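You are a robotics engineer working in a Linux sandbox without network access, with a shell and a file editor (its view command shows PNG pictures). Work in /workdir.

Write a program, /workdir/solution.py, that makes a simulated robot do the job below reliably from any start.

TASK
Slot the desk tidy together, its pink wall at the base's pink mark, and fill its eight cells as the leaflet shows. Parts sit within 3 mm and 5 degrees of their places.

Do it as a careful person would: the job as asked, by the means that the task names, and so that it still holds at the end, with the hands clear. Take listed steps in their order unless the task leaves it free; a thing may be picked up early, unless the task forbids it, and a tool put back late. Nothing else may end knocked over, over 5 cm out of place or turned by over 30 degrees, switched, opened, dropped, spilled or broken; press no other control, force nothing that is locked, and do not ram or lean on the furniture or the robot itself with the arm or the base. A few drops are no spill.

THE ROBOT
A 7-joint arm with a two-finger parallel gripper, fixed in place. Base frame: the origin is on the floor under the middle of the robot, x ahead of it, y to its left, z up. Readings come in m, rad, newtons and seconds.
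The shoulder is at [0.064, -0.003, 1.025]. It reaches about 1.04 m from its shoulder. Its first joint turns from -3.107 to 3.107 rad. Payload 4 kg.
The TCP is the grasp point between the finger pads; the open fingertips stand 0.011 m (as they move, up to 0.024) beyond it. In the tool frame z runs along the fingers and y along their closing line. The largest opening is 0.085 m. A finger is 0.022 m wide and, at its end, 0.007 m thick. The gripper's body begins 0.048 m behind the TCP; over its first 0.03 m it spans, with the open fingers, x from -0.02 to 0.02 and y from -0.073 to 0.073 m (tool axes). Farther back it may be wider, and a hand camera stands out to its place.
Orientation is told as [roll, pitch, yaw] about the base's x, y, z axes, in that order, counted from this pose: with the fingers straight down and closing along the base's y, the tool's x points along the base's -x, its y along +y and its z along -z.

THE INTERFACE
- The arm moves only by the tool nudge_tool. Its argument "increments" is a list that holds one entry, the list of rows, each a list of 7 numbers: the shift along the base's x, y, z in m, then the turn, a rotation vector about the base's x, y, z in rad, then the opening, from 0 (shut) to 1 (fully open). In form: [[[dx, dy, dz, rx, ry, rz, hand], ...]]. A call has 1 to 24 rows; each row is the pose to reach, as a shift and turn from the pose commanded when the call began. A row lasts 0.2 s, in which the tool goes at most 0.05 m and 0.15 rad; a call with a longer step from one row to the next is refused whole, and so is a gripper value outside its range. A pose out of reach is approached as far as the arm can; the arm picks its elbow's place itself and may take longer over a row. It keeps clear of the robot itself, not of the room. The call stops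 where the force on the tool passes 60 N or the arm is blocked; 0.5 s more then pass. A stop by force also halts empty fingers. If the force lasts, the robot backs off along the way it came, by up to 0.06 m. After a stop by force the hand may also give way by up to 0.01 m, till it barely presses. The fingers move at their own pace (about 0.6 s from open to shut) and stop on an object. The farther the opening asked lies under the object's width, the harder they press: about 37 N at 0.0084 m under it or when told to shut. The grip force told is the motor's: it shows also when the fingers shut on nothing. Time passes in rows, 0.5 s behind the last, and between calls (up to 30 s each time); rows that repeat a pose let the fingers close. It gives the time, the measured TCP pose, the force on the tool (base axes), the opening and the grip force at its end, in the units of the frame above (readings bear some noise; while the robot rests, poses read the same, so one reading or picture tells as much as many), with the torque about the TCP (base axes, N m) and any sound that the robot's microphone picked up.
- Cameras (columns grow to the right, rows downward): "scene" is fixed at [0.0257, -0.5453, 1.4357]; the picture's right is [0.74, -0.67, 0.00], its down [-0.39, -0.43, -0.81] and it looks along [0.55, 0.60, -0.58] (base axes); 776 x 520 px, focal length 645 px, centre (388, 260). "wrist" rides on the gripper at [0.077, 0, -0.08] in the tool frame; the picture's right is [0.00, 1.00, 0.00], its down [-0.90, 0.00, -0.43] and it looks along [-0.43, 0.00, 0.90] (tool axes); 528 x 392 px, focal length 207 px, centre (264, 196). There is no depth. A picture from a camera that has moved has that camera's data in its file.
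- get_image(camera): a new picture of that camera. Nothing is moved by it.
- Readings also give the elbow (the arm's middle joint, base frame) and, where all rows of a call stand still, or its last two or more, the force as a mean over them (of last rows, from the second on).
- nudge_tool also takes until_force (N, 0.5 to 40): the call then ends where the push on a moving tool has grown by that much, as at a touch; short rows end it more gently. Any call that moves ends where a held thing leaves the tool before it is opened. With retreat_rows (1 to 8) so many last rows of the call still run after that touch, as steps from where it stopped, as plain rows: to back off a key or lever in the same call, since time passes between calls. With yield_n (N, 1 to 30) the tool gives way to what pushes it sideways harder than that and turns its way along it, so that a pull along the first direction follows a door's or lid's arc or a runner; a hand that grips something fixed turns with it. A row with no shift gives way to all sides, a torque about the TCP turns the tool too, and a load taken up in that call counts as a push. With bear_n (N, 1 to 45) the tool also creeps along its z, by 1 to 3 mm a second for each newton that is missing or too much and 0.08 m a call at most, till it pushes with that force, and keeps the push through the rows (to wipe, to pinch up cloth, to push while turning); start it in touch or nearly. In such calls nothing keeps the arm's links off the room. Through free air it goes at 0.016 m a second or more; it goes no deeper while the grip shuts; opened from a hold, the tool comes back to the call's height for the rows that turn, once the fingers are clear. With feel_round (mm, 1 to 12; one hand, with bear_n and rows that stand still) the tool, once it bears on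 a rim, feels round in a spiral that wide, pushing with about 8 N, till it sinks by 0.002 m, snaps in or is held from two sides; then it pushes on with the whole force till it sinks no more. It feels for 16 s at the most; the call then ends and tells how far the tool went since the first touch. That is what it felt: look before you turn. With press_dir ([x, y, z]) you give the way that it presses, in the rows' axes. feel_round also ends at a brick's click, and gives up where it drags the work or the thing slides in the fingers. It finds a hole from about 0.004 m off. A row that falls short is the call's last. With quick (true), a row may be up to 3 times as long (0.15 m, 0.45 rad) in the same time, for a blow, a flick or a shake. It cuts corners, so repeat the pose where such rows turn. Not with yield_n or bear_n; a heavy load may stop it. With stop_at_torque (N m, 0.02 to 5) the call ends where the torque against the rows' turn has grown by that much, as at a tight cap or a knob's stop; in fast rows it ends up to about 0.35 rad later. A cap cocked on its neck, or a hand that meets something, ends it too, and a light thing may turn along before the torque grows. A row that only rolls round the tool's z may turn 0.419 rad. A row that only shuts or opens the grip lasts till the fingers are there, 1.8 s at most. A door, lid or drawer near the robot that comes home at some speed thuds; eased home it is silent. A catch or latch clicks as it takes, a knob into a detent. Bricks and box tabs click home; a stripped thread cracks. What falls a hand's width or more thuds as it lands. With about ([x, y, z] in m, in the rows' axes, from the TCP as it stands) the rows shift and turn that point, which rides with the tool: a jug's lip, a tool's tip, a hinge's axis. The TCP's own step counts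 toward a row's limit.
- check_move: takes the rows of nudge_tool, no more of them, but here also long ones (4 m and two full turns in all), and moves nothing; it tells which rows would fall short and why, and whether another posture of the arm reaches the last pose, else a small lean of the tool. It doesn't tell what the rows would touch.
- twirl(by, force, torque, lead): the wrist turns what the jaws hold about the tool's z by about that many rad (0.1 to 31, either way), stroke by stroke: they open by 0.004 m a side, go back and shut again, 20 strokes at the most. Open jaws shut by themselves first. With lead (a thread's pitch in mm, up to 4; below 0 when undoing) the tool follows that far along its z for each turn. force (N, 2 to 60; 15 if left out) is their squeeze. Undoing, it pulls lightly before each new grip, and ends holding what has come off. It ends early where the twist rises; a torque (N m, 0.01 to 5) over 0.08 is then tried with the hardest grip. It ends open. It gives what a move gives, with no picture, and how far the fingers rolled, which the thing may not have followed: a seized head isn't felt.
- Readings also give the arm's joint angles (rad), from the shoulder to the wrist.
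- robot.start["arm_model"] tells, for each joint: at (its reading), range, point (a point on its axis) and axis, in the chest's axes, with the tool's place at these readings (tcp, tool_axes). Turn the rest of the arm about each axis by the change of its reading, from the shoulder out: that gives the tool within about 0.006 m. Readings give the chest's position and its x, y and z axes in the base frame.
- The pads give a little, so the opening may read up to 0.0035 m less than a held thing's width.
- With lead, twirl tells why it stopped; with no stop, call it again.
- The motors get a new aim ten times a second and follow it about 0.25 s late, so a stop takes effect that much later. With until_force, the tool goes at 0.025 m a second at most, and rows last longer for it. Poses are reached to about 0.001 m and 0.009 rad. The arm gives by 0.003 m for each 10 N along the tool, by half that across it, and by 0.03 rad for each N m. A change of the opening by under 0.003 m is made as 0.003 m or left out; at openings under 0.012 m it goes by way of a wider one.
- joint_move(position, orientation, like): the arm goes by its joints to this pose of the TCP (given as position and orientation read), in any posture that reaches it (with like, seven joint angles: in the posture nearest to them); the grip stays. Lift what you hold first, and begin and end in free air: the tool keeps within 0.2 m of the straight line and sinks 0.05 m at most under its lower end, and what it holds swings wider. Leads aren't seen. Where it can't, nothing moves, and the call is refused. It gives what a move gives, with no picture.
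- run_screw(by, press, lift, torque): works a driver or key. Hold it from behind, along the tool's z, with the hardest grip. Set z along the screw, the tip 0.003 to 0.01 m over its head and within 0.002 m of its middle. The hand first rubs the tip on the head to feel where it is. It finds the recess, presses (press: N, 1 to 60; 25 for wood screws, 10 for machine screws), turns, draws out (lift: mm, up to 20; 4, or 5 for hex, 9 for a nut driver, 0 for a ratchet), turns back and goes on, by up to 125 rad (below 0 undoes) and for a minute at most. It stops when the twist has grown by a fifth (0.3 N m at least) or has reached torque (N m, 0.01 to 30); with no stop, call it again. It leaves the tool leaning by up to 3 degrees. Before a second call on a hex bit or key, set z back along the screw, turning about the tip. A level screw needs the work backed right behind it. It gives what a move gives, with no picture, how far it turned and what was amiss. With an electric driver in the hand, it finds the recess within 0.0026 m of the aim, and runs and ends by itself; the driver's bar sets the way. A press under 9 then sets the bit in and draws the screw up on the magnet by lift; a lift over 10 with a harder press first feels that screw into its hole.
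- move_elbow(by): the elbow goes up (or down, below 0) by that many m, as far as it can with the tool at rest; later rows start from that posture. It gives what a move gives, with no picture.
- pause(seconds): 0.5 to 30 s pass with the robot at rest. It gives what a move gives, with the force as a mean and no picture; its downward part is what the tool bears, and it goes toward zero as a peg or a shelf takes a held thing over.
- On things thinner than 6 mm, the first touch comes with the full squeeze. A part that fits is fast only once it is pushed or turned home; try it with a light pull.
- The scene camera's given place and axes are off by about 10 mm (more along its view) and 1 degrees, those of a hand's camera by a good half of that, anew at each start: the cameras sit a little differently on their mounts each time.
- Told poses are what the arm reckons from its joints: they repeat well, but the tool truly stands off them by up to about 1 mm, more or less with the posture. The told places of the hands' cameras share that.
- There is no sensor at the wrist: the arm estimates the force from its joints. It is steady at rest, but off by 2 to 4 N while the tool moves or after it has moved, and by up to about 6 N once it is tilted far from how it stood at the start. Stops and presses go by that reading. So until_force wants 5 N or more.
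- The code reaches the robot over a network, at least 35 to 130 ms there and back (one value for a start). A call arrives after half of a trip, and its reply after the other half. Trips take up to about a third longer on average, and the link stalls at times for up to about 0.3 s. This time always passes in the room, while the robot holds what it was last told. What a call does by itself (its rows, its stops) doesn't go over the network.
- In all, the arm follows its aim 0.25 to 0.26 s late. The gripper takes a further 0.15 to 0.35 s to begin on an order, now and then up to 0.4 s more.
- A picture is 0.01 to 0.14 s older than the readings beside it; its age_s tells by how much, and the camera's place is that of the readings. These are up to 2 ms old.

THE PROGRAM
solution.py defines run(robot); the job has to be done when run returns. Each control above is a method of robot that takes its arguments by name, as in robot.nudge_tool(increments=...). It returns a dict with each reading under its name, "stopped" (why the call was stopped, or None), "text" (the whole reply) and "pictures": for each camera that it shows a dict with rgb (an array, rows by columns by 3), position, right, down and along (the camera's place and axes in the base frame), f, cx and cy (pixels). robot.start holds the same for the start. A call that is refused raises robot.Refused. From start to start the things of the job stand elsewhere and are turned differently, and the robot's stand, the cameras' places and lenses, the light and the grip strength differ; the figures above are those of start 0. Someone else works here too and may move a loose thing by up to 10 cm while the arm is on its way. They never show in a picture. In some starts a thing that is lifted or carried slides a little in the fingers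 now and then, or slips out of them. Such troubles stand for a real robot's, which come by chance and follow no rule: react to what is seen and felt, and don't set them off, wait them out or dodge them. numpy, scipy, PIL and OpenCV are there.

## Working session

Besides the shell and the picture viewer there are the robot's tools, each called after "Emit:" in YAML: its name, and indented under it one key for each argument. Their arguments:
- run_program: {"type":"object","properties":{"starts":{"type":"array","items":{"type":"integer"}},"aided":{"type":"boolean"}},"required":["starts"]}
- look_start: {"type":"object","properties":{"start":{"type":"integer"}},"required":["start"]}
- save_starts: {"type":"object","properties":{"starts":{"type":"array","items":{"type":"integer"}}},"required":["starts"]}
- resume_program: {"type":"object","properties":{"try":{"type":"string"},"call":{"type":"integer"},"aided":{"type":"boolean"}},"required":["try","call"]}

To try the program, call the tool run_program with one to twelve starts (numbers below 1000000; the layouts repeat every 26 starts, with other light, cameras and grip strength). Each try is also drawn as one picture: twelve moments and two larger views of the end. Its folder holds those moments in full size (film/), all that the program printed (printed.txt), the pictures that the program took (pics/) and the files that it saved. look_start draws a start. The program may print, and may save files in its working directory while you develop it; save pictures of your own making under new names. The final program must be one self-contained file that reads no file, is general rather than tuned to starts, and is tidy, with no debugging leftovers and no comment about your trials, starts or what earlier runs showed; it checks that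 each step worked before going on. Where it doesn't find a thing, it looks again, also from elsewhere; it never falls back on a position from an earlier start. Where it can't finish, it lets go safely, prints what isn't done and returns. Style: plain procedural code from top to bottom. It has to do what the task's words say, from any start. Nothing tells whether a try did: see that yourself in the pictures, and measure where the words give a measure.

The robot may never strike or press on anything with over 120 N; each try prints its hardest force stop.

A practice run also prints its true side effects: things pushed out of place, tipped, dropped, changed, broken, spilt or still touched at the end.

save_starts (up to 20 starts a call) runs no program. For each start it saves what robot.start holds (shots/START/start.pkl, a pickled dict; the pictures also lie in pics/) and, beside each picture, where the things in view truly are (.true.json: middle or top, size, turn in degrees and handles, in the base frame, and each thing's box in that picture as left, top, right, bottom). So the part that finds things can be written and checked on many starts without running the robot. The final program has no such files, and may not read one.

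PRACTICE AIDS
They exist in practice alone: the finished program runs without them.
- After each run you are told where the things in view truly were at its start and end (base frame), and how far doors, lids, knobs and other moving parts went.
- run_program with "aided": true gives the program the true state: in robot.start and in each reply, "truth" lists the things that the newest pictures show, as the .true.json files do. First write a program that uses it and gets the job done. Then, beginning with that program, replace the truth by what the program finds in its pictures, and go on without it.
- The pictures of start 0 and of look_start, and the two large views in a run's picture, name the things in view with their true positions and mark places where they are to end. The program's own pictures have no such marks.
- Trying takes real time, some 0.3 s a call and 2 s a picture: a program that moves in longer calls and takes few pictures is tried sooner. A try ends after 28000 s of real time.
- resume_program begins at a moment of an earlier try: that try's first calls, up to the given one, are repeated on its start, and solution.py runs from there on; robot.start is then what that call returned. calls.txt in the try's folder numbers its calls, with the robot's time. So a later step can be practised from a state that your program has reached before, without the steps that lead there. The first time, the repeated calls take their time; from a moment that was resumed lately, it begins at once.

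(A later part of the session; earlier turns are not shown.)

```bash
cd /workdir && ls && wc -l src/*.py && cat src/a_shapes.py
```

```text
build.py
cal.pkl
cal0.py
cal1.py
cal2.py
col.py
dev.py
ed.py
exp_lib.py
leaf.py
mont.py
o1.txt
o2.txt
pics
q1.py
q2.py
q3.py
q4.py
rect.py
runs
shots
snaps.pkl
sol.py
solution.py
src
st.py
start0
t1.py
t2.py
t3.py
t4.py
t5.py
t6.py
t7.py
t8.py
tail.py
v
x_slip.py
x_walls.py
  229 src/a_shapes.py
  413 src/b_vision.py
  205 src/c_plan.py
  101 src/d_motion.py
  140 src/e_find.py
  154 src/f_steps.py
 1242 total
"""Slots the desk tidy together and fills it as the leaflet shows, guided by the wrist camera.

Every thing is modelled as a few convex, coloured pieces. The same models serve to find the things in the
pictures and to keep the hand clear of them. Poses are 4 x 4 matrices in m, shapes are given in mm.
"""
import functools
import itertools
from types import SimpleNamespace

import cv2
import numpy as np
from scipy.ndimage import map_coordinates
from scipy.spatial import ConvexHull
from scipy.spatial.transform import Rotation

MM = 0.001
inverse = np.linalg.inv


# ---------------------------------------------------------------- poses

def pose(position=(0, 0, 0), rotation=np.eye(3)):
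    matrix = np.eye(4)
    matrix[:3, :3], matrix[:3, 3] = rotation, position
    return matrix


def shift(x, y, z):
    return pose((x, y, z))


def turn(axis, degrees):
    c, s = np.cos(np.radians(degrees)), np.sin(np.radians(degrees))
    i, j = {'x': (1, 2), 'y': (2, 0), 'z': (0, 1)}[axis]
    matrix = np.eye(4)
    matrix[i, i], matrix[i, j], matrix[j, i], matrix[j, j] = c, -s, s, c
    return matrix


def twist(six):
    """The pose for a shift and a rotation vector."""
    return pose(six[:3], Rotation.from_rotvec(six[3:]).as_matrix())


def untwist(matrix):
    return np.r_[matrix[:3, 3], Rotation.from_matrix(matrix[:3, :3]).as_rotvec()]


def apply(matrix, points):
    return points @ matrix[:3, :3].T + matrix[:3, 3]


def unit(vectors):
    return vectors / (np.linalg.norm(vectors, axis=-1, keepdims=True) + 1e-12)


def heading(vector):
    return np.degrees(np.arctan2(vector[1], vector[0]))


def tilt(vector):
    """Degrees between a unit vector and straight up."""
    return np.degrees(np.arccos(np.clip(vector[2], -1, 1)))


def tool_pose(position, spin, lean=0, side=0):
    """Fingers down and the camera towards the heading spin; with lean the fingers point ahead of it."""
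    return pose(position) @ turn('z', spin) @ turn('y', -lean) @ turn('x', 180 + side)


# ---------------------------------------------------------------- shapes

def piece(colour, corners):
    corners = np.array(list(corners), float) * MM
    planes = np.unique(np.round(ConvexHull(corners).equations, 6), axis=0)
    return SimpleNamespace(colour=colour, corners=corners, planes=planes)


def block(colour, x, y, z):
    return piece(colour, itertools.product(x, y, z))


def drum(colour, *rings):
    """A round piece through rings of (radius, height)."""
    angles = np.linspace(0, 2 * np.pi, 24, endpoint=False)
    return piece(colour, [(r * np.cos(a), r * np.sin(a), z) for r, z in rings for a in angles])


def board(colour, outline):
    return piece(colour, [(x, y, z) for x, z in outline for y in (-3, 3)])


def thing(name, kind, colour, pieces, **more):
    corners = np.vstack([p.corners for p in pieces])
    middle = (corners.min(0) + corners.max(0)) / 2
    return SimpleNamespace(name=name, kind=kind, colour=colour, pieces=pieces, corners=corners, middle=middle,
                           radius=np.linalg.norm(corners - middle, axis=1).max(), top=corners[:, 2].max(),
                           planes=np.vstack([p.planes for p in pieces]),
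                           firsts=np.cumsum([0] + [len(p.planes) for p in pieces[:-1]]),
                           hull=piece(colour, corners / MM).planes, pose=None, seat=None, placed=False, **more)


def make_base():
    """Origin in the middle of the top face, the pink mark towards -x."""
    slots = [block('hole', (x - 3.25, x + 3.25), (y - 12.4, y + 12.4), (0, 0.02))
             for x in (-48, 0, 48) for y in (-72, 72)]
    return thing('base', 'base', 'wood', [block('wood', (-68, 68), (-120, 120), (-15, 0)),
                                          block('pink', (-67.5, -60.5), (-30, 30), (0, 0.02))] + slots)


def make_long_wall(colour, height):
    """Origin in the middle of the edge that rests on the base, x along the wall."""
    half, pieces = height / 2, []
    pieces.append(board(colour, [(-108, 0), (108, 0), (108, half), (-108, half)]))
    ends = [-108] + [x + side for x in (-96, -48, 0, 48, 96) for side in (-3.35, 3.35)] + [108]
    for a, b in zip(ends[::2], ends[1::2]):
        pieces.append(board(colour, [(a, half), (b, half), (b, height - 2.5), (b - 2.5, height),
                                     (a + 2.5, height), (a, height - 2.5)]))
    for x in (-72, 72):
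        pieces.append(board(colour, [(x - 12, 0), (x + 12, 0), (x + 12, -7.5), (x + 10.5, -9),
                                     (x - 10.5, -9), (x - 12, -7.5)]))
    return thing(colour + ' wall', 'long', colour, pieces, width=6 * MM)


def make_cross_wall(number):
    """Origin in the middle of the lower edge, the tall end towards +x."""
    ends = [-60, -51.35, -44.65, -3.35, 3.35, 44.65, 51.35, 60]
    pieces = [board('white', [(a, foot), (b, foot), (b, 52 + b / 4), (a, 52 + a / 4)])
              for a, b, foot in zip(ends, ends[1:], (0, 20, 0, 26, 0, 32, 0))]
    return thing(f'cross wall {number}', 'cross', 'white', pieces, width=6 * MM)


def make_box(name, height):
    """Origin in the middle of the foot, as for all items."""
    colour = name.split()[0]
    ends = (0, 0.22 * height, 0.3 * height, height)
    pieces = [block(c, (-18, 18), (-18, 18), z) for c, z in zip((colour, 'white', colour), zip(ends, ends[1:]))]
    return thing(name, 'box', colour, pieces, width=36 * MM, body=height * MM)


def make_tube(name, width, ends, spout=()):
    """A round item whose bands are by turns white and coloured; the last one is a little wider."""
    colour, r = name.split()[0], width / 2
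    pieces = [drum('white', (r - 2, 0), (r - 0.5, 2), (r - 0.5, ends[0]))]
    for band, low, high in zip(itertools.cycle((colour, 'white')), ends, ends[1:]):
        radius = r if high == ends[-1] else r - 0.4
        pieces.append(drum(band, (radius, low), (radius, high)))
    pieces += [drum(colour, *rings) for rings in spout]
    return thing(name, 'tube', colour, pieces, width=width * MM, body=ends[-1] * MM)


def make_items():
    return [make_tube('green bottle', 36, (5.5, 15, 20, 80, 85), [((10.5, 85), (10.5, 102)), ((3.5, 102), (2, 115))]),
            make_box('orange box', 100),
            make_tube('purple tube', 36, (5.5, 15, 20, 75.5, 81, 100)),
            make_box('blue box', 94),
            make_tube('red pot', 36, (5.5, 10.5, 14.5, 49.3, 54.7, 72)),
            make_box('black box', 72),
            make_tube('yellow pot', 36, (5.5, 10.5, 14.5, 49.3, 54.7, 72)),
            make_tube('teal stick', 33, (5.5, 10.5, 14.5, 45.5, 51, 82))]


def make_hand(opening):
    """The fingers and the hand in the tool frame, for an opening in m."""
    h = opening / MM / 2
    tip = np.sqrt(57.5 ** 2 - (h - 5.7) ** 2) - 33
    knuckle = (55.5 + h * 0.153, -64 - h * 0.54)
    pieces = []
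    for s in (-1, 1):
        pieces.append(block('hand', (-11, 11), (s * h, s * (h + 7)), (tip - 37.5, tip)))
        pieces.append(block('hand', (-7.5, 7.5), (s * h, s * (h + 13.5)), (tip - 40, tip - 6)))
        pieces.append(piece('hand', [(u, s * (h + y), tip - z) for x, y, z in (
            (7.5, 0, 37), (7.5, 13.5, 37), (13.5, 27, 45), (13.5, 32, 49), (13.5, 32, 58), (13.5, 0, 58))
            for u in (-x, x)]))
        for x, a, b in ((13.5, (h + 25, tip - 52), knuckle), (19.5, (h + 7.5, tip - 45), (13.2, -77.5))):
            pieces.append(piece('hand', [(u, s * (y + dy), z + dz) for u in (-x, x) for y, z in (a, b)
                                         for dy, dz in ((-7, 0), (7, 0), (0, -7), (0, 7))]))
    pieces.append(block('hand', (-30, 30), (-43, 43), (-90, -60)))
    return thing('hand', 'hand', 'hand', pieces, tip=tip * MM)


@functools.lru_cache
def hand_points(opening):
    """Points all over the fingers, and over the wrist and the camera with some room to spare."""
    bulk = [drum('hand', (48, -80), (55, -130), (55, -340)), block('hand', (-66, -35), (-28, 28), (-133, -67)),
            block('hand', (30, 111), (-30, 30), (-128, -67)), block('hand', (0, 93), (-53, 53), (-178, -122))]
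    points = []
    for parts, spacing in ((make_hand(opening).pieces, 4 * MM), (bulk, 14 * MM)):
        lines = np.vstack([np.linspace(a, b, int(np.linalg.norm(b - a) / spacing) + 2)
                           for part in parts for a, b in itertools.combinations(part.corners, 2)])
        points += [np.vstack([part.corners for part in parts]),
                   lines[np.unique(np.round(lines / spacing / 1.5), axis=0, return_index=True)[1]]]
    return np.vstack(points)


def clearance(w, points, obstacles):
    """How far at least the points are from the obstacles, up to 3 cm. Room above table and mat counts more."""
    gap = min(0.03, 2.5 * (points[:, 2].min() - w.table))
    for one in obstacles:
        local = apply(inverse(one.pose), points)
        near = local[((local > one.corners.min(0) - gap) & (local < one.corners.max(0) + gap)).all(1)]
        if len(near):
            outside = (near @ one.hull[:, :3].T + one.hull[:, 3]).max(1).min()
            gap = min(gap, 2.5 * outside if one.kind == 'mat' else outside)
        if gap < 0:
            break
    return gap


def cast(things, origin, rays):
    """For each unit ray: how far it goes, and the thing and the colour that it meets first."""
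    depth = np.full(len(rays), np.inf)
    names, colours = np.full(len(rays), '', object), np.full(len(rays), '', object)
    for one in things:
        centre = apply(one.pose, one.middle) - origin
        near = np.flatnonzero(centre @ centre - (rays @ centre) ** 2 < one.radius ** 2)
        if not len(near):
            continue
        height = one.planes[:, :3] @ apply(inverse(one.pose), origin) + one.planes[:, 3]
        rate = rays[near] @ (one.pose[:3, :3] @ one.planes[:, :3].T) + 1e-12
        crossing = -height / rate
        enter = np.maximum.reduceat(np.where(rate < 0, crossing, 0), one.firsts, axis=1)
        leave = np.minimum.reduceat(np.where(rate > 0, crossing, np.inf), one.firsts, axis=1)
        enter[enter >= leave] = np.inf
        first, hit = enter.argmin(1), enter.min(1)
        nearer = hit < depth[near]
        depth[near[nearer]], names[near[nearer]] = hit[nearer], one.name
        colours[near[nearer]] = np.array([p.colour for p in one.pieces], object)[first[nearer]]
    return depth, names, colours
```

```bash
cd /workdir && cat src/b_vision.py
```

```text
# ---------------------------------------------------------------- pictures

MOUNT = shift(0.077, 0, -0.08) @ turn('y', -25.5) @ turn('z', 90)
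WOOD = np.array([150., 119., 80.])
# colour: (hue, its tolerance, least saturation)
HUES = {'red': (1, 9, 0.55), 'orange': (22, 6.5, 0.68), 'wood': (33, 6, 0.35), 'yellow': (48, 10, 0.62),
        'green': (118, 26, 0.35), 'teal': (175, 22, 0.35), 'blue': (224, 18, 0.4), 'purple': (278, 22, 0.35),
        'pink': (336, 15, 0.3)}


def ramp(values, low, high):
    return np.clip((values - low) / (high - low), 0, 1)


def make_view(picture, opening):
    """A wrist picture with the tool pose that it was taken from."""
    axes = Rotation.from_matrix(np.column_stack([picture[k] for k in ('right', 'down', 'along')])).as_matrix()
    return SimpleNamespace(rgb=picture['rgb'], f=picture['f'], centre=np.array([picture['cx'], picture['cy']]) - 0.5,
                           told=pose(picture['position'], axes) @ inverse(MOUNT), opening=opening, maps={})


def tool_of(w, view):
    return pose(-w.offset) @ view.told


def camera_of(w, view):
    return tool_of(w, view) @ w.mount


def to_pixels(view, local):
    """Pixels for points in the camera's frame."""
    return local[..., :2] / np.maximum(local[..., 2:], 1e-3) * view.f + view.centre


def project(w, view, points):
    return to_pixels(view, apply(inverse(camera_of(w, view)), points))


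def rays_of(view, camera, pixels):
    return unit(np.column_stack([(pixels - view.centre) / view.f, np.ones(len(pixels))])) @ camera[:3, :3].T


def sample(image, pixels):
    return map_coordinates(image, [pixels[..., 1], pixels[..., 0]], order=1, mode='constant')


def silhouette(w, view, things):
    """A mask, a little too large, of where the things show."""
    mask = np.zeros(view.rgb.shape[:2], np.float32)
    for one in things:
        to_camera = inverse(camera_of(w, view)) @ one.pose
        for part in one.pieces:
            local = apply(to_camera, part.corners)
            if local[:, 2].min() > 0.002:
                cv2.fillConvexPoly(mask, cv2.convexHull(np.round(to_pixels(view, local)).astype(np.int32)), 1)
    return cv2.dilate(mask, np.ones((7, 7), np.uint8))


def shade(w, view, colour):
    """How much each pixel is of a colour, from 0 to 1; 'free' is what the hand doesn't hide."""
    if colour in view.maps:
        return view.maps[colour]
    if colour == 'free':
        hand = make_hand(view.opening)
        hand.pose = tool_of(w, view)
        result = 1 - silhouette(w, view, [hand])
    elif colour == 'rgb':
        result = view.rgb * w.balance
    elif colour == 'hsv':
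        result = cv2.cvtColor(cv2.GaussianBlur(shade(w, view, 'rgb'), (0, 0), 0.6) / 255, cv2.COLOR_RGB2HSV)
    else:
        hue, saturation, value = np.moveaxis(shade(w, view, 'hsv'), 2, 0)
        if colour == 'hole':
            around = cv2.morphologyEx(value, cv2.MORPH_CLOSE, np.ones((27, 27), np.uint8))
            result = ramp(1 - value / (around + 0.01), 0.15, 0.55)
        elif colour == 'white':
            result = ramp(saturation, 0.38, 0.18) * ramp(value, 0.2, 0.35)
        elif colour == 'black':
            result = ramp(saturation, 0.42, 0.25) * ramp(value, 0.33, 0.22)
        else:
            middle, tolerance, least = HUES[colour]
            off = np.abs((hue - middle + 180) % 360 - 180)
            result = (ramp(off, 1.4 * tolerance, 0.8 * tolerance) * ramp(saturation, least - 0.1, least + 0.05)
                      * ramp(value, 0.06, 0.12))
    view.maps[colour] = result.astype(np.float32)
    return view.maps[colour]


# ---------------------------------------------------------------- fitting models to pictures

def outline(w, view, group, others):
    """Points on the borders of the group's pieces that should show in the view.

    Gives the points, their pixels, the outward directions in the picture and the pieces' colours.
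    """
    camera = camera_of(w, view)
    points, ahead, colours = [], [], []
    for one in group:
        to_camera = inverse(camera) @ one.pose
        for part in one.pieces:
            local = apply(to_camera, part.corners)
            if part.colour == 'wood' or local[:, 2].min() < 0.01:
                continue
            pixels = to_pixels(view, local)
            ring = cv2.convexHull(pixels.astype(np.float32), returnPoints=False).ravel()
            lengths = np.linalg.norm(pixels[np.roll(ring, -1)] - pixels[ring], axis=1)
            marks = np.r_[0, np.cumsum(lengths)]
            along = np.linspace(0, marks[-1], int(np.clip(marks[-1] / 3, 8, 120)), endpoint=False) + 0.5
            edge = np.clip(np.searchsorted(marks, along) - 1, 0, len(ring) - 1)
            a, b = part.corners[ring[edge]], part.corners[np.roll(ring, -1)[edge]]
            spot = a + (b - a) * np.clip((along - marks[edge]) / (lengths[edge] + 1e-9), 0, 1)[:, None]
            points.append(apply(one.pose, spot))
            ahead.append(apply(one.pose, spot + unit(b - a) * 1e-4))
            colours += [part.colour] * len(spot)
    if not points:
        return np.zeros((0, 3)), np.zeros((0, 2)), np.zeros((0, 2)), np.zeros(0, object)
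    points, colours = np.vstack(points), np.array(colours, object)
    pixels = project(w, view, points)
    normals = unit(project(w, view, np.vstack(ahead)) - pixels) @ np.array([[0, -1], [1, 0]])
    free = shade(w, view, 'free')
    keep = np.flatnonzero(np.minimum(sample(free, pixels + 3 * normals), sample(free, pixels - 3 * normals)) > 0.99)
    points, pixels, normals, colours = points[keep], pixels[keep], normals[keep], colours[keep]
    scene, origin = group + others, camera[:3, 3]
    depth, _, inside = cast(scene, origin, rays_of(view, camera, pixels - 0.3 * normals))
    beyond, _, outside = cast(scene, origin, rays_of(view, camera, pixels + 2 * normals))
    reach = np.linalg.norm(points - origin, axis=1)
    keep = (inside == colours) & (outside != colours) & (depth > reach - 0.006) & (beyond > reach - 0.012)
    return points[keep], pixels[keep], normals[keep], colours[keep]


def find_edges(w, view, pixels, normals, colours, span):
    """Looks across each border for the step from its colour to another. Gives the offsets and the steps' sizes."""
    steps = np.arange(-span - 3, span + 3.01, 0.5)
    track = pixels[:, None] + steps[None, :, None] * normals[:, None]
    rgb = shade(w, view, 'rgb')
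    profile = np.stack([sample(rgb[..., k], track) for k in range(3)], -1)
    match = np.zeros(track.shape[:2])
    for colour in set(colours):
        match[colours == colour] = sample(shade(w, view, colour), track[colours == colour])
    free = sample(shade(w, view, 'free'), track) > 0.99
    slope = np.linalg.norm(profile[:, 5:-3] - profile[:, 3:-5], axis=2)
    drop = np.clip(match[:, :-8] - match[:, 8:], 0, 1) * free[:, :-8] * free[:, 8:]
    steps = steps[4:-4]
    merit = np.minimum(slope, 25 + 0.1 * slope) * drop * np.exp(-0.5 * (steps / (span + 1)) ** 2)
    rows, best = np.arange(len(pixels)), merit.argmax(1)
    close = np.abs(steps[None] - steps[best][:, None]) <= 1.0
    best = (slope * close).argmax(1)
    close = np.abs(steps[None] - steps[best][:, None]) <= 1.5
    weight = np.clip(slope - 0.6 * slope[rows, best][:, None], 0, None) * close + 1e-9
    return (weight * steps).sum(1) / weight.sum(1), drop[rows, best] * ramp(slope[rows, best], 4, 10)


def edge_equations(w, view, group, others, span):
    """Per border point: the point, how its pixel moves outwards as it moves, the offset found and its weight."""
    points, pixels, normals, colours = outline(w, view, group, others)
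    if not len(points):
        return points, points, np.zeros(0), np.zeros(0)
    offsets, sizes = find_edges(w, view, pixels, normals, colours, span)
    camera = camera_of(w, view)
    local = apply(inverse(camera), points)
    inwards = -(normals * local[:, :2]).sum(1) / local[:, 2]
    gradient = np.column_stack([normals, inwards]) * (view.f / local[:, 2:]) @ camera[:3, :3].T
    return points, gradient, offsets, ramp(sizes, 0.2, 0.5)


def motion_rows(frame, points, gradient):
    """How the pixels move with a twist of the points in this frame."""
    local, along = apply(inverse(frame), points), gradient @ frame[:3, :3]
    return np.hstack([along, np.cross(local, along)])


def solve(rows, offsets, weights, drift, slack, scale):
    """Robust least squares step. The unknowns have drifted from where they are expected within their slack."""
    step = np.zeros(len(slack))
    for width in (4 * scale, 2 * scale, scale, scale, scale):
        robust = weights / (1 + ((rows @ step - offsets) / width) ** 2)
        scaled = rows * slack
        step = slack * np.linalg.solve(scaled.T @ (scaled * robust[:, None]) + np.eye(len(slack)),
                                       scaled.T @ (robust * offsets) - drift / slack)
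    return step


def slack_of(x=0.0, y=0.0, z=0.0, roll=0.0, pitch=0.0, yaw=0.0):
    """How far a fit may expect to move, in mm and degrees."""
    return np.r_[np.array([x, y, z]) * MM, np.radians([roll, pitch, yaw])] + 1e-7


def fit(w, views, group, others, slack, spans=(6, 4, 3, 2), frame=None):
    """Moves the group as one body onto the edges in the views. Gives the share of its borders that is found.

    In that share the few borders that alone tell of some way of moving count for more.
    """
    frame = pose(apply(group[0].pose, group[0].middle)) if frame is None else frame
    starts, total = [one.pose for one in group], np.eye(4)
    for span in spans:
        parts = [edge_equations(w, view, group, others, span) for view in views]
        points, gradient, offsets, weights = (np.concatenate(p) for p in zip(*parts))
        if weights.sum() < 8:
            return 0.0
        rows = motion_rows(frame @ total, points, gradient)
        step = solve(rows, offsets, 0.2 * weights, untwist(total), slack, 0.25 * span)
        total = total @ twist(step)
        for one, start in zip(group, starts):
            one.pose = frame @ total @ inverse(frame) @ start
    leverage = (rows @ inverse(rows.T @ rows + np.diag(slack_of(1, 1, 1, 1, 1, 1) ** -2)) * rows).sum(1)
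    found = weights * (np.abs(rows @ step - offsets) < 1.0)
    return np.average(found, weights=leverage) * len(found) / (len(found) + 15)


def calibrate(w, views, base, spans):
    """Fits the camera's place on the hand together with the base's pose. Gives the share of borders found."""
    frame, first, total, found = base.pose, w.mount, np.zeros(12), 0.0
    slack = np.r_[slack_of(30, 30, 10, yaw=10), slack_of(10, 10, 10, 1.5, 1.5, 1.5)]
    for span in spans:
        parts = []
        for view in views:
            points, gradient, offsets, weights = edge_equations(w, view, [base], [], span)
            parts.append((np.hstack([motion_rows(base.pose, points, gradient),
                                     -motion_rows(camera_of(w, view), points, gradient)]), offsets, weights))
        rows, offsets, weights = (np.concatenate(p) for p in zip(*parts))
        step = solve(rows, offsets, weights, total, slack, 0.25 * span)
        total += step
        base.pose, w.mount = frame @ twist(total[:6]), first @ twist(total[6:])
        found = (weights * (np.abs(rows @ step - offsets) < 1.0)).sum() / (len(weights) + 15)
    for view in views:
        view.maps.pop('free', None)
    return found


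def balance_colours(w, views, base):
    """Sets the colour gains so that the base's bare top looks as wood does under white light."""
    spots = apply(base.pose, np.array(list(itertools.product((-0.024, 0, 0.024), (-0.04, -0.02, 0, 0.02, 0.04), [0]))))
    seen = []
    for view in views:
        pixels = project(w, view, spots)
        pixels = pixels[sample(shade(w, view, 'free'), pixels) > 0.99]
        seen.append(np.column_stack([sample(view.rgb[..., k].astype(float), pixels) for k in range(3)]))
        view.maps.clear()
    w.balance = WOOD / np.median(np.vstack(seen), axis=0)


# ---------------------------------------------------------------- searching the table

CELL = 2 * MM
GRID = np.stack(np.meshgrid(np.arange(0.15, 0.95, CELL), np.arange(-0.65, 0.85, CELL), indexing='ij'), -1)


def layer(w, views, colours, height, known=()):
    """A map of the table at one height: how well the views agree on these colours. Steep views count most."""
    spots = np.dstack([GRID, np.full(GRID.shape[:2], height)]).astype(np.float32)
    total, count = np.zeros((2,) + GRID.shape[:2], np.float32)
    for view in views:
        camera = camera_of(w, view).astype(np.float32)
        rays = spots - camera[:3, 3]
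        pixels = to_pixels(view, rays @ camera[:3, :3]).astype(np.float32)
        free = shade(w, view, 'free') * (1 - silhouette(w, view, known))
        weight = cv2.remap(free, pixels, None, cv2.INTER_LINEAR) * (rays[..., 2] ** 2 / (rays ** 2).sum(2)) ** 4
        total += weight * cv2.remap(sum(shade(w, view, c) for c in colours), pixels, None, cv2.INTER_LINEAR)
        count += weight
    return total / np.maximum(count, 0.003)


def stamp(corners_list, placing, size):
    """The top view of some pieces as a small picture in the table's grid."""
    picture = np.zeros((size * 4, size * 4), np.uint8)
    for corners in corners_list:
        spots = apply(placing, corners)[:, 1::-1] / CELL * 4 + size * 2 - 0.5
        cv2.fillConvexPoly(picture, cv2.convexHull(np.round(spots).astype(np.int32)), 255)
    return cv2.resize(picture, (size, size), interpolation=cv2.INTER_AREA).astype(np.float32) / 255


def propose(evidence, corners_list, rest, yaws, count, gap):
    """The likeliest poses at which a footprint, resting so, fills the evidence and has none from a gap around it."""
    cells = int(gap / CELL)
    reach = max(np.linalg.norm(apply(rest, c)[:, :2], axis=1).max() for c in corners_list)
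    size = 2 * (int(reach / CELL) + cells) + 11
    best, best_yaw = np.full(evidence.shape, -1.0, np.float32), np.zeros(evidence.shape)
    for yaw in yaws:
        inside = stamp(corners_list, turn('z', yaw) @ rest, size)
        grown = cv2.dilate(inside, cv2.getStructuringElement(cv2.MORPH_ELLIPSE, (2 * cells + 1,) * 2))
        around = cv2.dilate(grown, np.ones((7, 7))) - grown
        score = cv2.filter2D(evidence, -1, inside / inside.sum() - around / around.sum())
        best_yaw[score > best] = yaw
        best = np.maximum(best, score)
    found = []
    while len(found) < count and best.max() > 0.12:
        at = np.unravel_index(best.argmax(), best.shape)
        found.append(shift(*GRID[at], 0) @ turn('z', best_yaw[at]) @ rest)
        cv2.fillConvexPoly(best, cv2.convexHull(np.round(
            (apply(found[-1], np.vstack(corners_list))[:, 1::-1] - GRID[0, 0, ::-1]) / CELL).astype(np.int32)), -1)
        cv2.circle(best, (int(at[1]), int(at[0])), 12, -1, -1)
    return found


def find_base(w, views, base, height):
    """Finds the bare base by its six slots and its mark."""
    evidence = layer(w, views, ('hole', 'pink'), height)
    tried = []
    for guess in propose(evidence, [p.corners for p in base.pieces[1:]], shift(0, 0, height), range(0, 360, 3), 4, 0.002):
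        base.pose = guess
        tried.append((fit(w, views, [base], [], slack_of(20, 20, 15, 1, 1, 10)), base.pose))
    found, base.pose = max(tried, key=lambda t: t[0], default=(0, None))
    return found


def guesses(w, views, one, others, count):
    """Poses in which the thing might stand or lie on the table."""
    corners, floor = [p.corners for p in one.pieces], w.table + 3 * MM
    known, mat = [other for other in others if other.kind != 'base'], w.scenery[0]
    margin = 0.01 if one.kind in ('long', 'cross') else 0.25
    near_mat = (np.abs(GRID - mat.pose[:2, 3]) < mat.corners.max(0)[:2] + margin).all(2).astype(np.float32)

    def evidence(height, widest):
        seen = layer(w, views, [one.colour], height, known)
        return near_mat * cv2.morphologyEx(seen, cv2.MORPH_TOPHAT, np.ones((int(widest / CELL) | 1,) * 2))

    if one.kind in ('long', 'cross'):
        foot = w.mat - one.corners[:, 2].min()
        seen = evidence(foot + (one.top - 4 * MM if one.kind == 'long' else 0.034), 0.04)
        found = propose(seen, corners, shift(0, 0, foot), range(0, 180, 3), count, 0.006)
        return found + [p @ turn('z', 180) for p in found if one.kind == 'cross']
    seen = np.minimum(evidence(floor + 0.012, 0.08), evidence(floor + one.body - 0.008, 0.08))
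    standing = propose(seen, corners, shift(0, 0, floor), range(0, 90, 15) if one.kind == 'box' else [0], count, 0.01)
    lying = propose(evidence(floor + 0.7 * one.width, 0.08), corners,
                    shift(-one.top / 2, 0, floor + one.width / 2) @ turn('y', 90), range(0, 180, 10), count, 0.01)
    return standing + lying + [p @ shift(0, 0, one.top) @ turn('x', 180) for p in lying]


def coverage(w, views, one, others):
    """How much of the thing's visible surface has its colour, and how many pixels that is judged by.

    A long wall looks much the same all along, so its colour counts against it where it shows beyond its ends.
    """
    region = one
    if one.kind == 'long':
        region = thing('', '', one.colour, [block(one.colour, (-150, 150), (-3, 3), (0, one.top / MM))])
        region.pose = one.pose
    total = count = 0.0
    for view in views:
        pixels, camera = project(w, view, apply(one.pose, region.corners)), camera_of(w, view)
        low, high = np.maximum(pixels.min(0), 0), np.minimum(pixels.max(0), view.rgb.shape[1::-1])
        if (high - low).min() < 1:
            continue
        step = max(1.5, np.sqrt(np.prod(high - low) / 2500))
        pixels = np.stack(np.meshgrid(*(np.arange(a, b, step) for a, b in zip(low, high))), -1).reshape(-1, 2)
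        pixels = pixels[sample(shade(w, view, 'free'), pixels) > 0.99]
        pixels = pixels[cast([region], camera[:3, 3], rays_of(view, camera, pixels))[2] == one.colour]
        _, names, colours = cast([one] + others, camera[:3, 3], rays_of(view, camera, pixels))
        seen = sample(shade(w, view, one.colour), pixels) * step ** 2
        total += seen[names == one.name].sum()
        count += (names == one.name).sum() * step ** 2 + seen[colours != one.colour].sum()
    return total / (count + 1), count


def best_fit(w, views, one, others, starts, slack, spans, frame=None):
    """Fits the thing from each of some poses and leaves it at the best. Gives its rating."""
    tried = []
    for one.pose in starts:
        share = fit(w, views, [one], others, slack, spans, frame)
        tried.append((share * coverage(w, views, one, others)[0], one.pose))
    rating, one.pose = max(tried, key=lambda t: t[0])
    return rating


def squared(one):
    """The nearest pose in which the thing stands upright or lies level."""
    up = one.pose[2, :3]
    wanted = np.eye(3)[np.abs(up).argmax()] * np.sign(up[np.abs(up).argmax()])
    if one.kind == 'tube' and abs(up[2]) < 0.7:
        wanted = unit(up * (1, 1, 0))
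    return one.pose @ pose(one.middle) @ twist(np.r_[0, 0, 0, np.cross(wanted, up)]) @ pose(-one.middle)


def settle(w, views, one, others, spans=(8, 5, 3, 2)):
    """Fits a thing that rests on the table and rates the result. It is taken to lean only if that fits better."""
    if one.kind in ('long', 'cross'):
        slack = slack_of(6, 6, 1, 0.5, 0.5, 5)
        if best_fit(w, views, one, others, [one.pose], slack, spans) < 0.05:
            return 0.0
        starts = [one.pose @ shift(x * MM, 0, 0) for x in (0, -12, 12, -24, 24)]
        return best_fit(w, views, one, others, starts, slack, spans[1:])
    given = one.pose
    rating = best_fit(w, views, one, others, [squared(one)], slack_of(8, 8, 3, 0.2, 0.2, 12), spans)
    level_pose, mat = one.pose, w.scenery[0]
    beyond = (np.abs(apply(one.pose, one.corners) - mat.pose[:3, 3]) - mat.corners.max(0))[:, :2].max(1)
    if rating > 0.05 and (beyond.min() < 0 < beyond.max() or rating < 0.2):
        leaning = best_fit(w, views, one, others, [given, level_pose], slack_of(5, 5, 3, 6, 6, 5), spans[1:])
        rating, one.pose = (leaning, one.pose) if leaning > 1.2 * rating else (rating, level_pose)
    return rating


def search(w, views, one, others, count=3):
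    """The poses at which the thing may be, each with its rating, the best first."""
    results = []
    for one.pose in guesses(w, views, one, others, count):
        near = [v for v in views if sample(shade(w, v, 'free'), project(w, v, apply(one.pose, one.corners))).mean() > 0.3]
        near.sort(key=lambda v: np.linalg.norm(camera_of(w, v)[:3, 3] - apply(one.pose, one.middle)))
        if near:
            results.append((settle(w, near[:3], one, others), one.pose))
    one.pose = None
    return sorted(results, key=lambda r: -r[0])


def find_mat(w, views):
    """The middle of the mat that the base lies on, and its depth and length in mm."""
    wood = layer(w, views, ['wood'], w.mat, [one for one in w.things if one.pose is not None and one.kind != 'base'])
    labels = cv2.connectedComponents(cv2.morphologyEx((wood > 0.5).astype(np.uint8), cv2.MORPH_OPEN, np.ones((9, 9))))[1]
    under_base = tuple(np.round((w.base.pose[:2, 3] - GRID[0, 0]) / CELL).astype(int))
    spots = GRID[labels == labels[under_base]]
    low, high = spots.min(0), spots.max(0)
    return shift(*(low + high) / 2, w.mat), *(high - low) / MM
```

```bash
cd /workdir && cat src/c_plan.py src/d_motion.py
```

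```text
# ---------------------------------------------------------------- planning grips

SHOULDER, UPPER_ARM, FOREARM, WRIST = np.array([0.06, 0, 1.025]), 0.4208, 0.3143, 0.31
LONGEST_SPAN = 0.728
TALLEST = 0.115


def wrist_of(tool):
    return tool[:3, 3] - WRIST * tool[:3, 2] - SHOULDER


def to_numbers(tool):
    """Position, swing from upright, and the spin counted so that it never passes the last joint's stop."""
    swing = unit(np.cross((0, 0, -1), tool[:3, 2])) * np.radians(tilt(-tool[:3, 2]))
    spin, bearing = heading(Rotation.from_rotvec(-swing).apply(tool[:3, 0])), heading(wrist_of(tool))
    return np.r_[tool[:3, 3], swing[:2], np.radians(bearing + (spin - bearing + 180) % 360 - 180)]


def from_numbers(numbers):
    return twist(np.r_[numbers[:5], 0]) @ tool_pose((0, 0, 0), np.degrees(numbers[5]))


def strain(tool):
    """How awkward the pose is for the arm with its elbow up; infinite if out of reach."""
    wrist = wrist_of(tool)
    span = np.linalg.norm(wrist)
    if not 0.275 < span <= LONGEST_SPAN or wrist[0] < 0.1:
        return np.inf
    across = unit(np.cross((0, 0, 1), wrist))
    dip = np.arccos((FOREARM ** 2 + span ** 2 - UPPER_ARM ** 2) / (2 * FOREARM * span))
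    forearm = unit(wrist) * np.cos(dip) + np.cross(across, unit(wrist)) * np.sin(dip)
    bend = np.degrees(np.arccos(forearm @ tool[:3, 2]))
    hinge = unit(np.cross(forearm, tool[:3, 2]))
    roll = abs(np.degrees(np.arctan2(hinge @ tool[:3, 0], -hinge @ tool[:3, 1])))
    spin = abs(np.degrees(to_numbers(tool)[5]) - heading(wrist))
    if not 18 < bend < 110 or max(roll, spin) > 150 or hinge @ across < -0.55:
        return np.inf
    return (roll / 150) ** 2 + ramp(span, 0.7, LONGEST_SPAN) + ramp(span, 0.32, 0.275) + ramp(bend, 30, 18)


def drawn_in(tool):
    """The pose, shifted towards the robot if the arm is too short for it."""
    wrist = wrist_of(tool)
    excess = np.linalg.norm(wrist[:2]) - np.sqrt(LONGEST_SPAN ** 2 - wrist[2] ** 2) + 1e-6
    return shift(*(-max(excess, 0) * unit(wrist[:2])), 0) @ tool


def ceiling(w):
    """The height above which the hand and its load pass over everything."""
    tops = [apply(one.pose, one.corners)[:, 2].max() for one in w.things if one.placed and one.pose is not None]
    return max([w.mat + TALLEST] + tops) + 0.014


def lowest(tool, load):
    """The lowest point of the hand and of the load, which is given in the tool's frame."""
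    return apply(tool, np.vstack([hand_points(0.02), load]))[:, 2].min()


def raised(w, tool, load=np.zeros((0, 3))):
    return drawn_in(shift(0, 0, max(0, ceiling(w) - lowest(tool, load))) @ tool)


def standing(one):
    return tilt(one.pose[:3, 2]) < 30


def turns_of(one):
    """The turns about its upright that leave the thing looking the same."""
    return [turn('z', a) for a in range(0, 360, {'tube': 5, 'box': 90, 'long': 180, 'cross': 360}[one.kind])]


def level(one):
    """Rolls the model of a lying tube about its axis so that its y is level."""
    if one.kind == 'tube' and not standing(one):
        one.pose = one.pose @ turn('z', heading(one.pose[2, :2]))


def grips_of(one, to_stand):
    """Ways to hold the thing: a cost and the tool's pose in the thing's frame."""
    if one.kind == 'long':
        return [((x / 24) ** 2 + lean / 40 + (27 - depth) / 12,
                 tool_pose((x * MM, 0, one.top + (24.5 - depth - lean / 20) * MM), 0, lean))
                for x in (0, -24, 24, -48) for lean in (0, 15, 30, 40, 50) for depth in (27, 19)]
    if one.kind == 'cross':
        return [(abs(x - 20) / 40 + lean / 20, tool_pose((x * MM, 0, (51 + x / 4) * MM), spin, lean))
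                for x in (18, 21, 24, 27, -24) for spin in (0, 180) for lean in (0, 10, 17, 24, 30)]
    tip = make_hand(one.width).tip
    if standing(one):
        return [((32 - depth) / 12 + abs(lean) / 12,
                 tool_pose((0, 0, one.body - (depth - 8) * MM), 0, lean) @ shift(0, 0, 8 * MM - tip))
                for depth in (32, 27, 22, 18, 15) for lean in (0, 12, -12, 24, -24)]
    leans = (-45, -55, -37) if to_stand else (90, -90, 105, -105, 75, -75, 120, -120)
    return [(k / 4 + (14 - depth) / 6 + abs(share - 0.6) * 3,
             tool_pose((0, 0, share * one.body), 0, lean) @ shift(0, 0, depth * MM - tip))
            for k, lean in enumerate(leans) for depth in (13, 9, 6) for share in (0.5, 0.65, 0.8)]


def wide_opening(one):
    return round(one.width + 0.02, 3)


def slight_opening(one):
    return round(one.width + (0.005 if one.width > 0.01 else 0.01), 3)


def obstacles_for(w, *without):
    return [one for one in w.things if one.pose is not None and not any(one is o for o in without)] + w.scenery


def best_station(w, one, poses, grip, opening, obstacles, wanted):
    """Of some poses of the thing, each with a cost, the one at which this grip is best: (cost, pose)."""
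    best, load = (np.inf, None), apply(inverse(grip), one.corners)
    usable = [(cost + strain(p @ grip), p) for cost, p in poses if abs((p @ grip)[2, 1]) < 0.3 and (p @ grip)[2, 2] < -0.45]
    for cost, p in sorted(usable, key=lambda u: u[0]):
        if cost >= best[0]:
            break
        gap = clearance(w, apply(p @ grip, hand_points(opening)), obstacles)
        if gap > 0.3 * wanted:
            cost += 4 * ramp(gap, wanted, 0.3 * wanted) ** 2 + strain(shift(0, 0, 0.04) @ p @ grip) / 2
            cost += strain(raised(w, p @ grip, load)) / 2
            best = min(best, (cost, p), key=lambda b: b[0])
    return best


def plan(w, one, goals, seating, without=()):
    """The best way to take the thing to one of the goals: where it is, the grip and where it goes; or None."""
    level(one)
    obstacles, best = obstacles_for(w, one, *without), (np.inf, None)
    starts = [(0, one.pose @ t) for t in turns_of(one)]
    for cost, grip in sorted(grips_of(one, tilt(goals[0][1][:3, 2]) < 30), key=lambda g: g[0]):
        if cost >= best[0]:
            break
        effort, start = best_station(w, one, starts, grip, wide_opening(one), obstacles, 0.009)
        if cost + effort < best[0]:
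            more, goal = best_station(w, one, goals, grip, slight_opening(one) if seating else wide_opening(one),
                                      obstacles, 0.005 if seating else 0.025)
            best = min(best, (cost + effort + more, (start, grip, goal)), key=lambda b: b[0])
    return best[1]


def seats_of(w, one):
    return [(0, w.base.pose @ one.seat @ t) for t in turns_of(one)]


def free_spots(w, one, room):
    """Bare places on the mat, each with a cost: far from other things, the walls still to be lifted above all."""
    outline_, found = w.scenery[0], []
    low, high = outline_.corners.min(0) + room, outline_.corners.max(0) - room
    others = [o for o in obstacles_for(w, one) if o is not outline_]
    for x, y in itertools.product(np.arange(low[0], high[0], 0.015), np.arange(low[1], high[1], 0.015)):
        spot = apply(outline_.pose, np.array([x, y, 0]))
        gaps = [(apply(inverse(o.pose), spot + [0, 0, 0.012]) @ o.hull[:, :3].T + o.hull[:, 3]).max()
                - (0.04 if o.kind in ('long', 'cross') and not o.placed else 0) for o in others]
        if min(gaps) > room:
            found.append((2 * ramp(min(gaps), room + 0.05, room) + 2 * np.linalg.norm(spot - one.pose[:3, 3]), spot))
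    spots = []
    for cost, spot in sorted(found, key=lambda f: f[0]):
        if len(spots) < 12 and all(np.linalg.norm(spot - s) > 0.04 for _, s in spots):
            spots.append((cost, spot))
    return spots


def plan_stand(w, one, without=()):
    """A plan to set an item upright on the bare mat."""
    goals = [(cost, pose(spot) @ turn('z', a)) for cost, spot in free_spots(w, one, 0.04) for a in range(0, 360, 30)]
    return plan(w, one, goals, False, without) if goals else None


def plan_lay(w, one, without=()):
    """A plan to lay an item where it can be taken to be set upright."""
    here, goals = one.pose, []
    for cost, spot in free_spots(w, one, 0.05):
        for a in range(0, 360, 30):
            one.pose = pose(spot) @ turn('z', a) @ shift(-one.top / 2, 0, one.width / 2) @ turn('y', 90)
            if clearance(w, apply(one.pose, one.corners) + [0, 0, 0.02], obstacles_for(w, one)) < 0.015:
                continue
            ways = [(0, one.pose @ turn('z', b)) for b in (0, 180)]
            effort = best_station(w, one, ways, grips_of(one, True)[4][1], wide_opening(one),
                                  [o for o in obstacles_for(w, one) if o.kind != 'mat'], 0.012)[0]
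            goals += [(cost + effort, p) for _, p in ways if effort < np.inf]
    one.pose = here
    return plan(w, one, goals, False, without) if goals else None


def plan_step(w, one, without=()):
    """The next move that brings the thing nearer to its seat, and whether that move seats it."""
    way = plan(w, one, seats_of(w, one), True, without) if standing(one) else None
    if way or one.kind in ('long', 'cross'):
        return way, True
    if standing(one):
        return plan_stand(w, one, without), False
    return plan_stand(w, one, without) or plan_lay(w, one, without), False


def in_the_way(w, one):
    """The loose item that keeps the hand from the thing."""
    loose = [o for o in obstacles_for(w, one) if o.kind in ('box', 'tube') and not o.placed]
    loose.sort(key=lambda o: -np.inf if o.pose is None else clearance(w, apply(o.pose, o.middle)[None], [one])
               + 0.1 * np.linalg.norm(o.pose[:3, 3] - one.pose[:3, 3]))
    for other in loose[:3]:
        if plan_step(w, one, [other])[0]:
            return other
    return loose[0] if loose else None


# ---------------------------------------------------------------- moving

FULL_OPENING = 0.085
HOME = tool_pose((0.52, 0.1, 1.08), 0)
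ELBOW_UP = [0.2, 0.5, 0, 1.3, 0, 1.3, 0]
FINGERS_DOWN = np.diag([-1, 1, -1])


class Setback(Exception):
    """A step didn't work; the message says how."""


def measured(w):
    return pose(w.reply['position'], Rotation.from_euler('xyz', w.reply['orientation']).as_matrix() @ FINGERS_DOWN)


def between(start, end, step):
    """The poses from one to the other, at most a row apart."""
    a, b = to_numbers(start), to_numbers(end)
    count = int(max(np.linalg.norm(b[:3] - a[:3]) / step, np.linalg.norm(b[3:] - a[3:]) / 0.12)) + 1
    return [from_numbers(a + (b - a) * k / count) for k in range(1, count + 1)]


def rows_for(w, poses):
    return [[[*map(float, p[:3, 3] - w.aim[:3, 3]), *map(float, untwist(p @ inverse(w.aim))[3:]),
              float(w.opening / FULL_OPENING)] for p in poses]]


def drive(w, waypoints, touch=None, step=0.035):
    """Goes through the poses in straight lines. Tells whether it got there without a stop."""
    poses = [p for a, b in zip([w.aim] + waypoints, waypoints) for p in between(a, b, step)]
    guard = {'until_force': touch} if touch else {}
    for k in range(0, len(poses), 22):
        batch = poses[k:k + 22]
        w.reply = w.robot.nudge_tool(increments=rows_for(w, batch + batch[-1:]), **guard)
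        miss = untwist(inverse(batch[-1]) @ measured(w))
        if w.reply['stopped'] or np.linalg.norm(miss[:3]) > 0.012 or np.linalg.norm(miss[3:]) > 0.08:
            w.aim = measured(w)
            return False
        w.aim = batch[-1]
    return True


def set_opening(w, opening, expected=None):
    """Moves the fingers and waits for them. Tells whether they came to the expected width."""
    w.opening = opening
    for _ in range(3):
        w.reply = w.robot.nudge_tool(increments=rows_for(w, [w.aim] * 2))
        if abs(w.reply['grip_width'] - (expected or opening)) < 0.002:
            return True
    return False


def swing_to(w, goal):
    """Goes by the joints, high above the table, into the posture with the elbow up."""
    orientation = Rotation.from_matrix(goal[:3, :3] @ FINGERS_DOWN).as_euler('xyz')
    w.reply = w.robot.joint_move(position=goal[:3, 3].tolist(), orientation=orientation.tolist(), like=ELBOW_UP)
    w.aim = measured(w)


def load_of(w):
    """The held thing's corners in the tool's frame."""
    return apply(inverse(w.grip), w.held.corners) if w.held else np.zeros((0, 3))


def upright_path(w, tool):
    """From the pose straight up until the hand and its load are above everything."""
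    rise = raised(w, tool, load_of(w))[2, 3] - tool[2, 3]
    return [drawn_in(shift(0, 0, z) @ tool) for z in np.linspace(0, rise, int(rise / 0.03) + 2)]


def check_grip(w):
    if w.held and w.reply['grip_width'] < w.held.width - 0.004:
        lost, w.held = w.held, None
        lost.pose = None
        raise Setback(f'the {lost.name} slipped out of the fingers')


def move(w, waypoints):
    """A move through free air."""
    arrived = drive(w, waypoints)
    check_grip(w)
    if not arrived:
        raise Setback('the arm stopped short')
    w.aim = w.aim @ twist(0.3 * untwist(inverse(w.aim) @ measured(w)))


def travel(w, goal):
    """Goes up, across above everything, and down to the pose."""
    up, down = upright_path(w, w.aim), upright_path(w, goal)[::-1]
    across = [raised(w, p, load_of(w)) for p in between(up[-1], down[0], 0.034)]
    move(w, up[1:] + across + down[1:])


def look(w):
    view = make_view(w.robot.get_image(camera='wrist')['pictures']['wrist'], w.reply['grip_width'])
    if w.held:
        w.held.pose = tool_of(w, view) @ inverse(w.grip)
    return view
```

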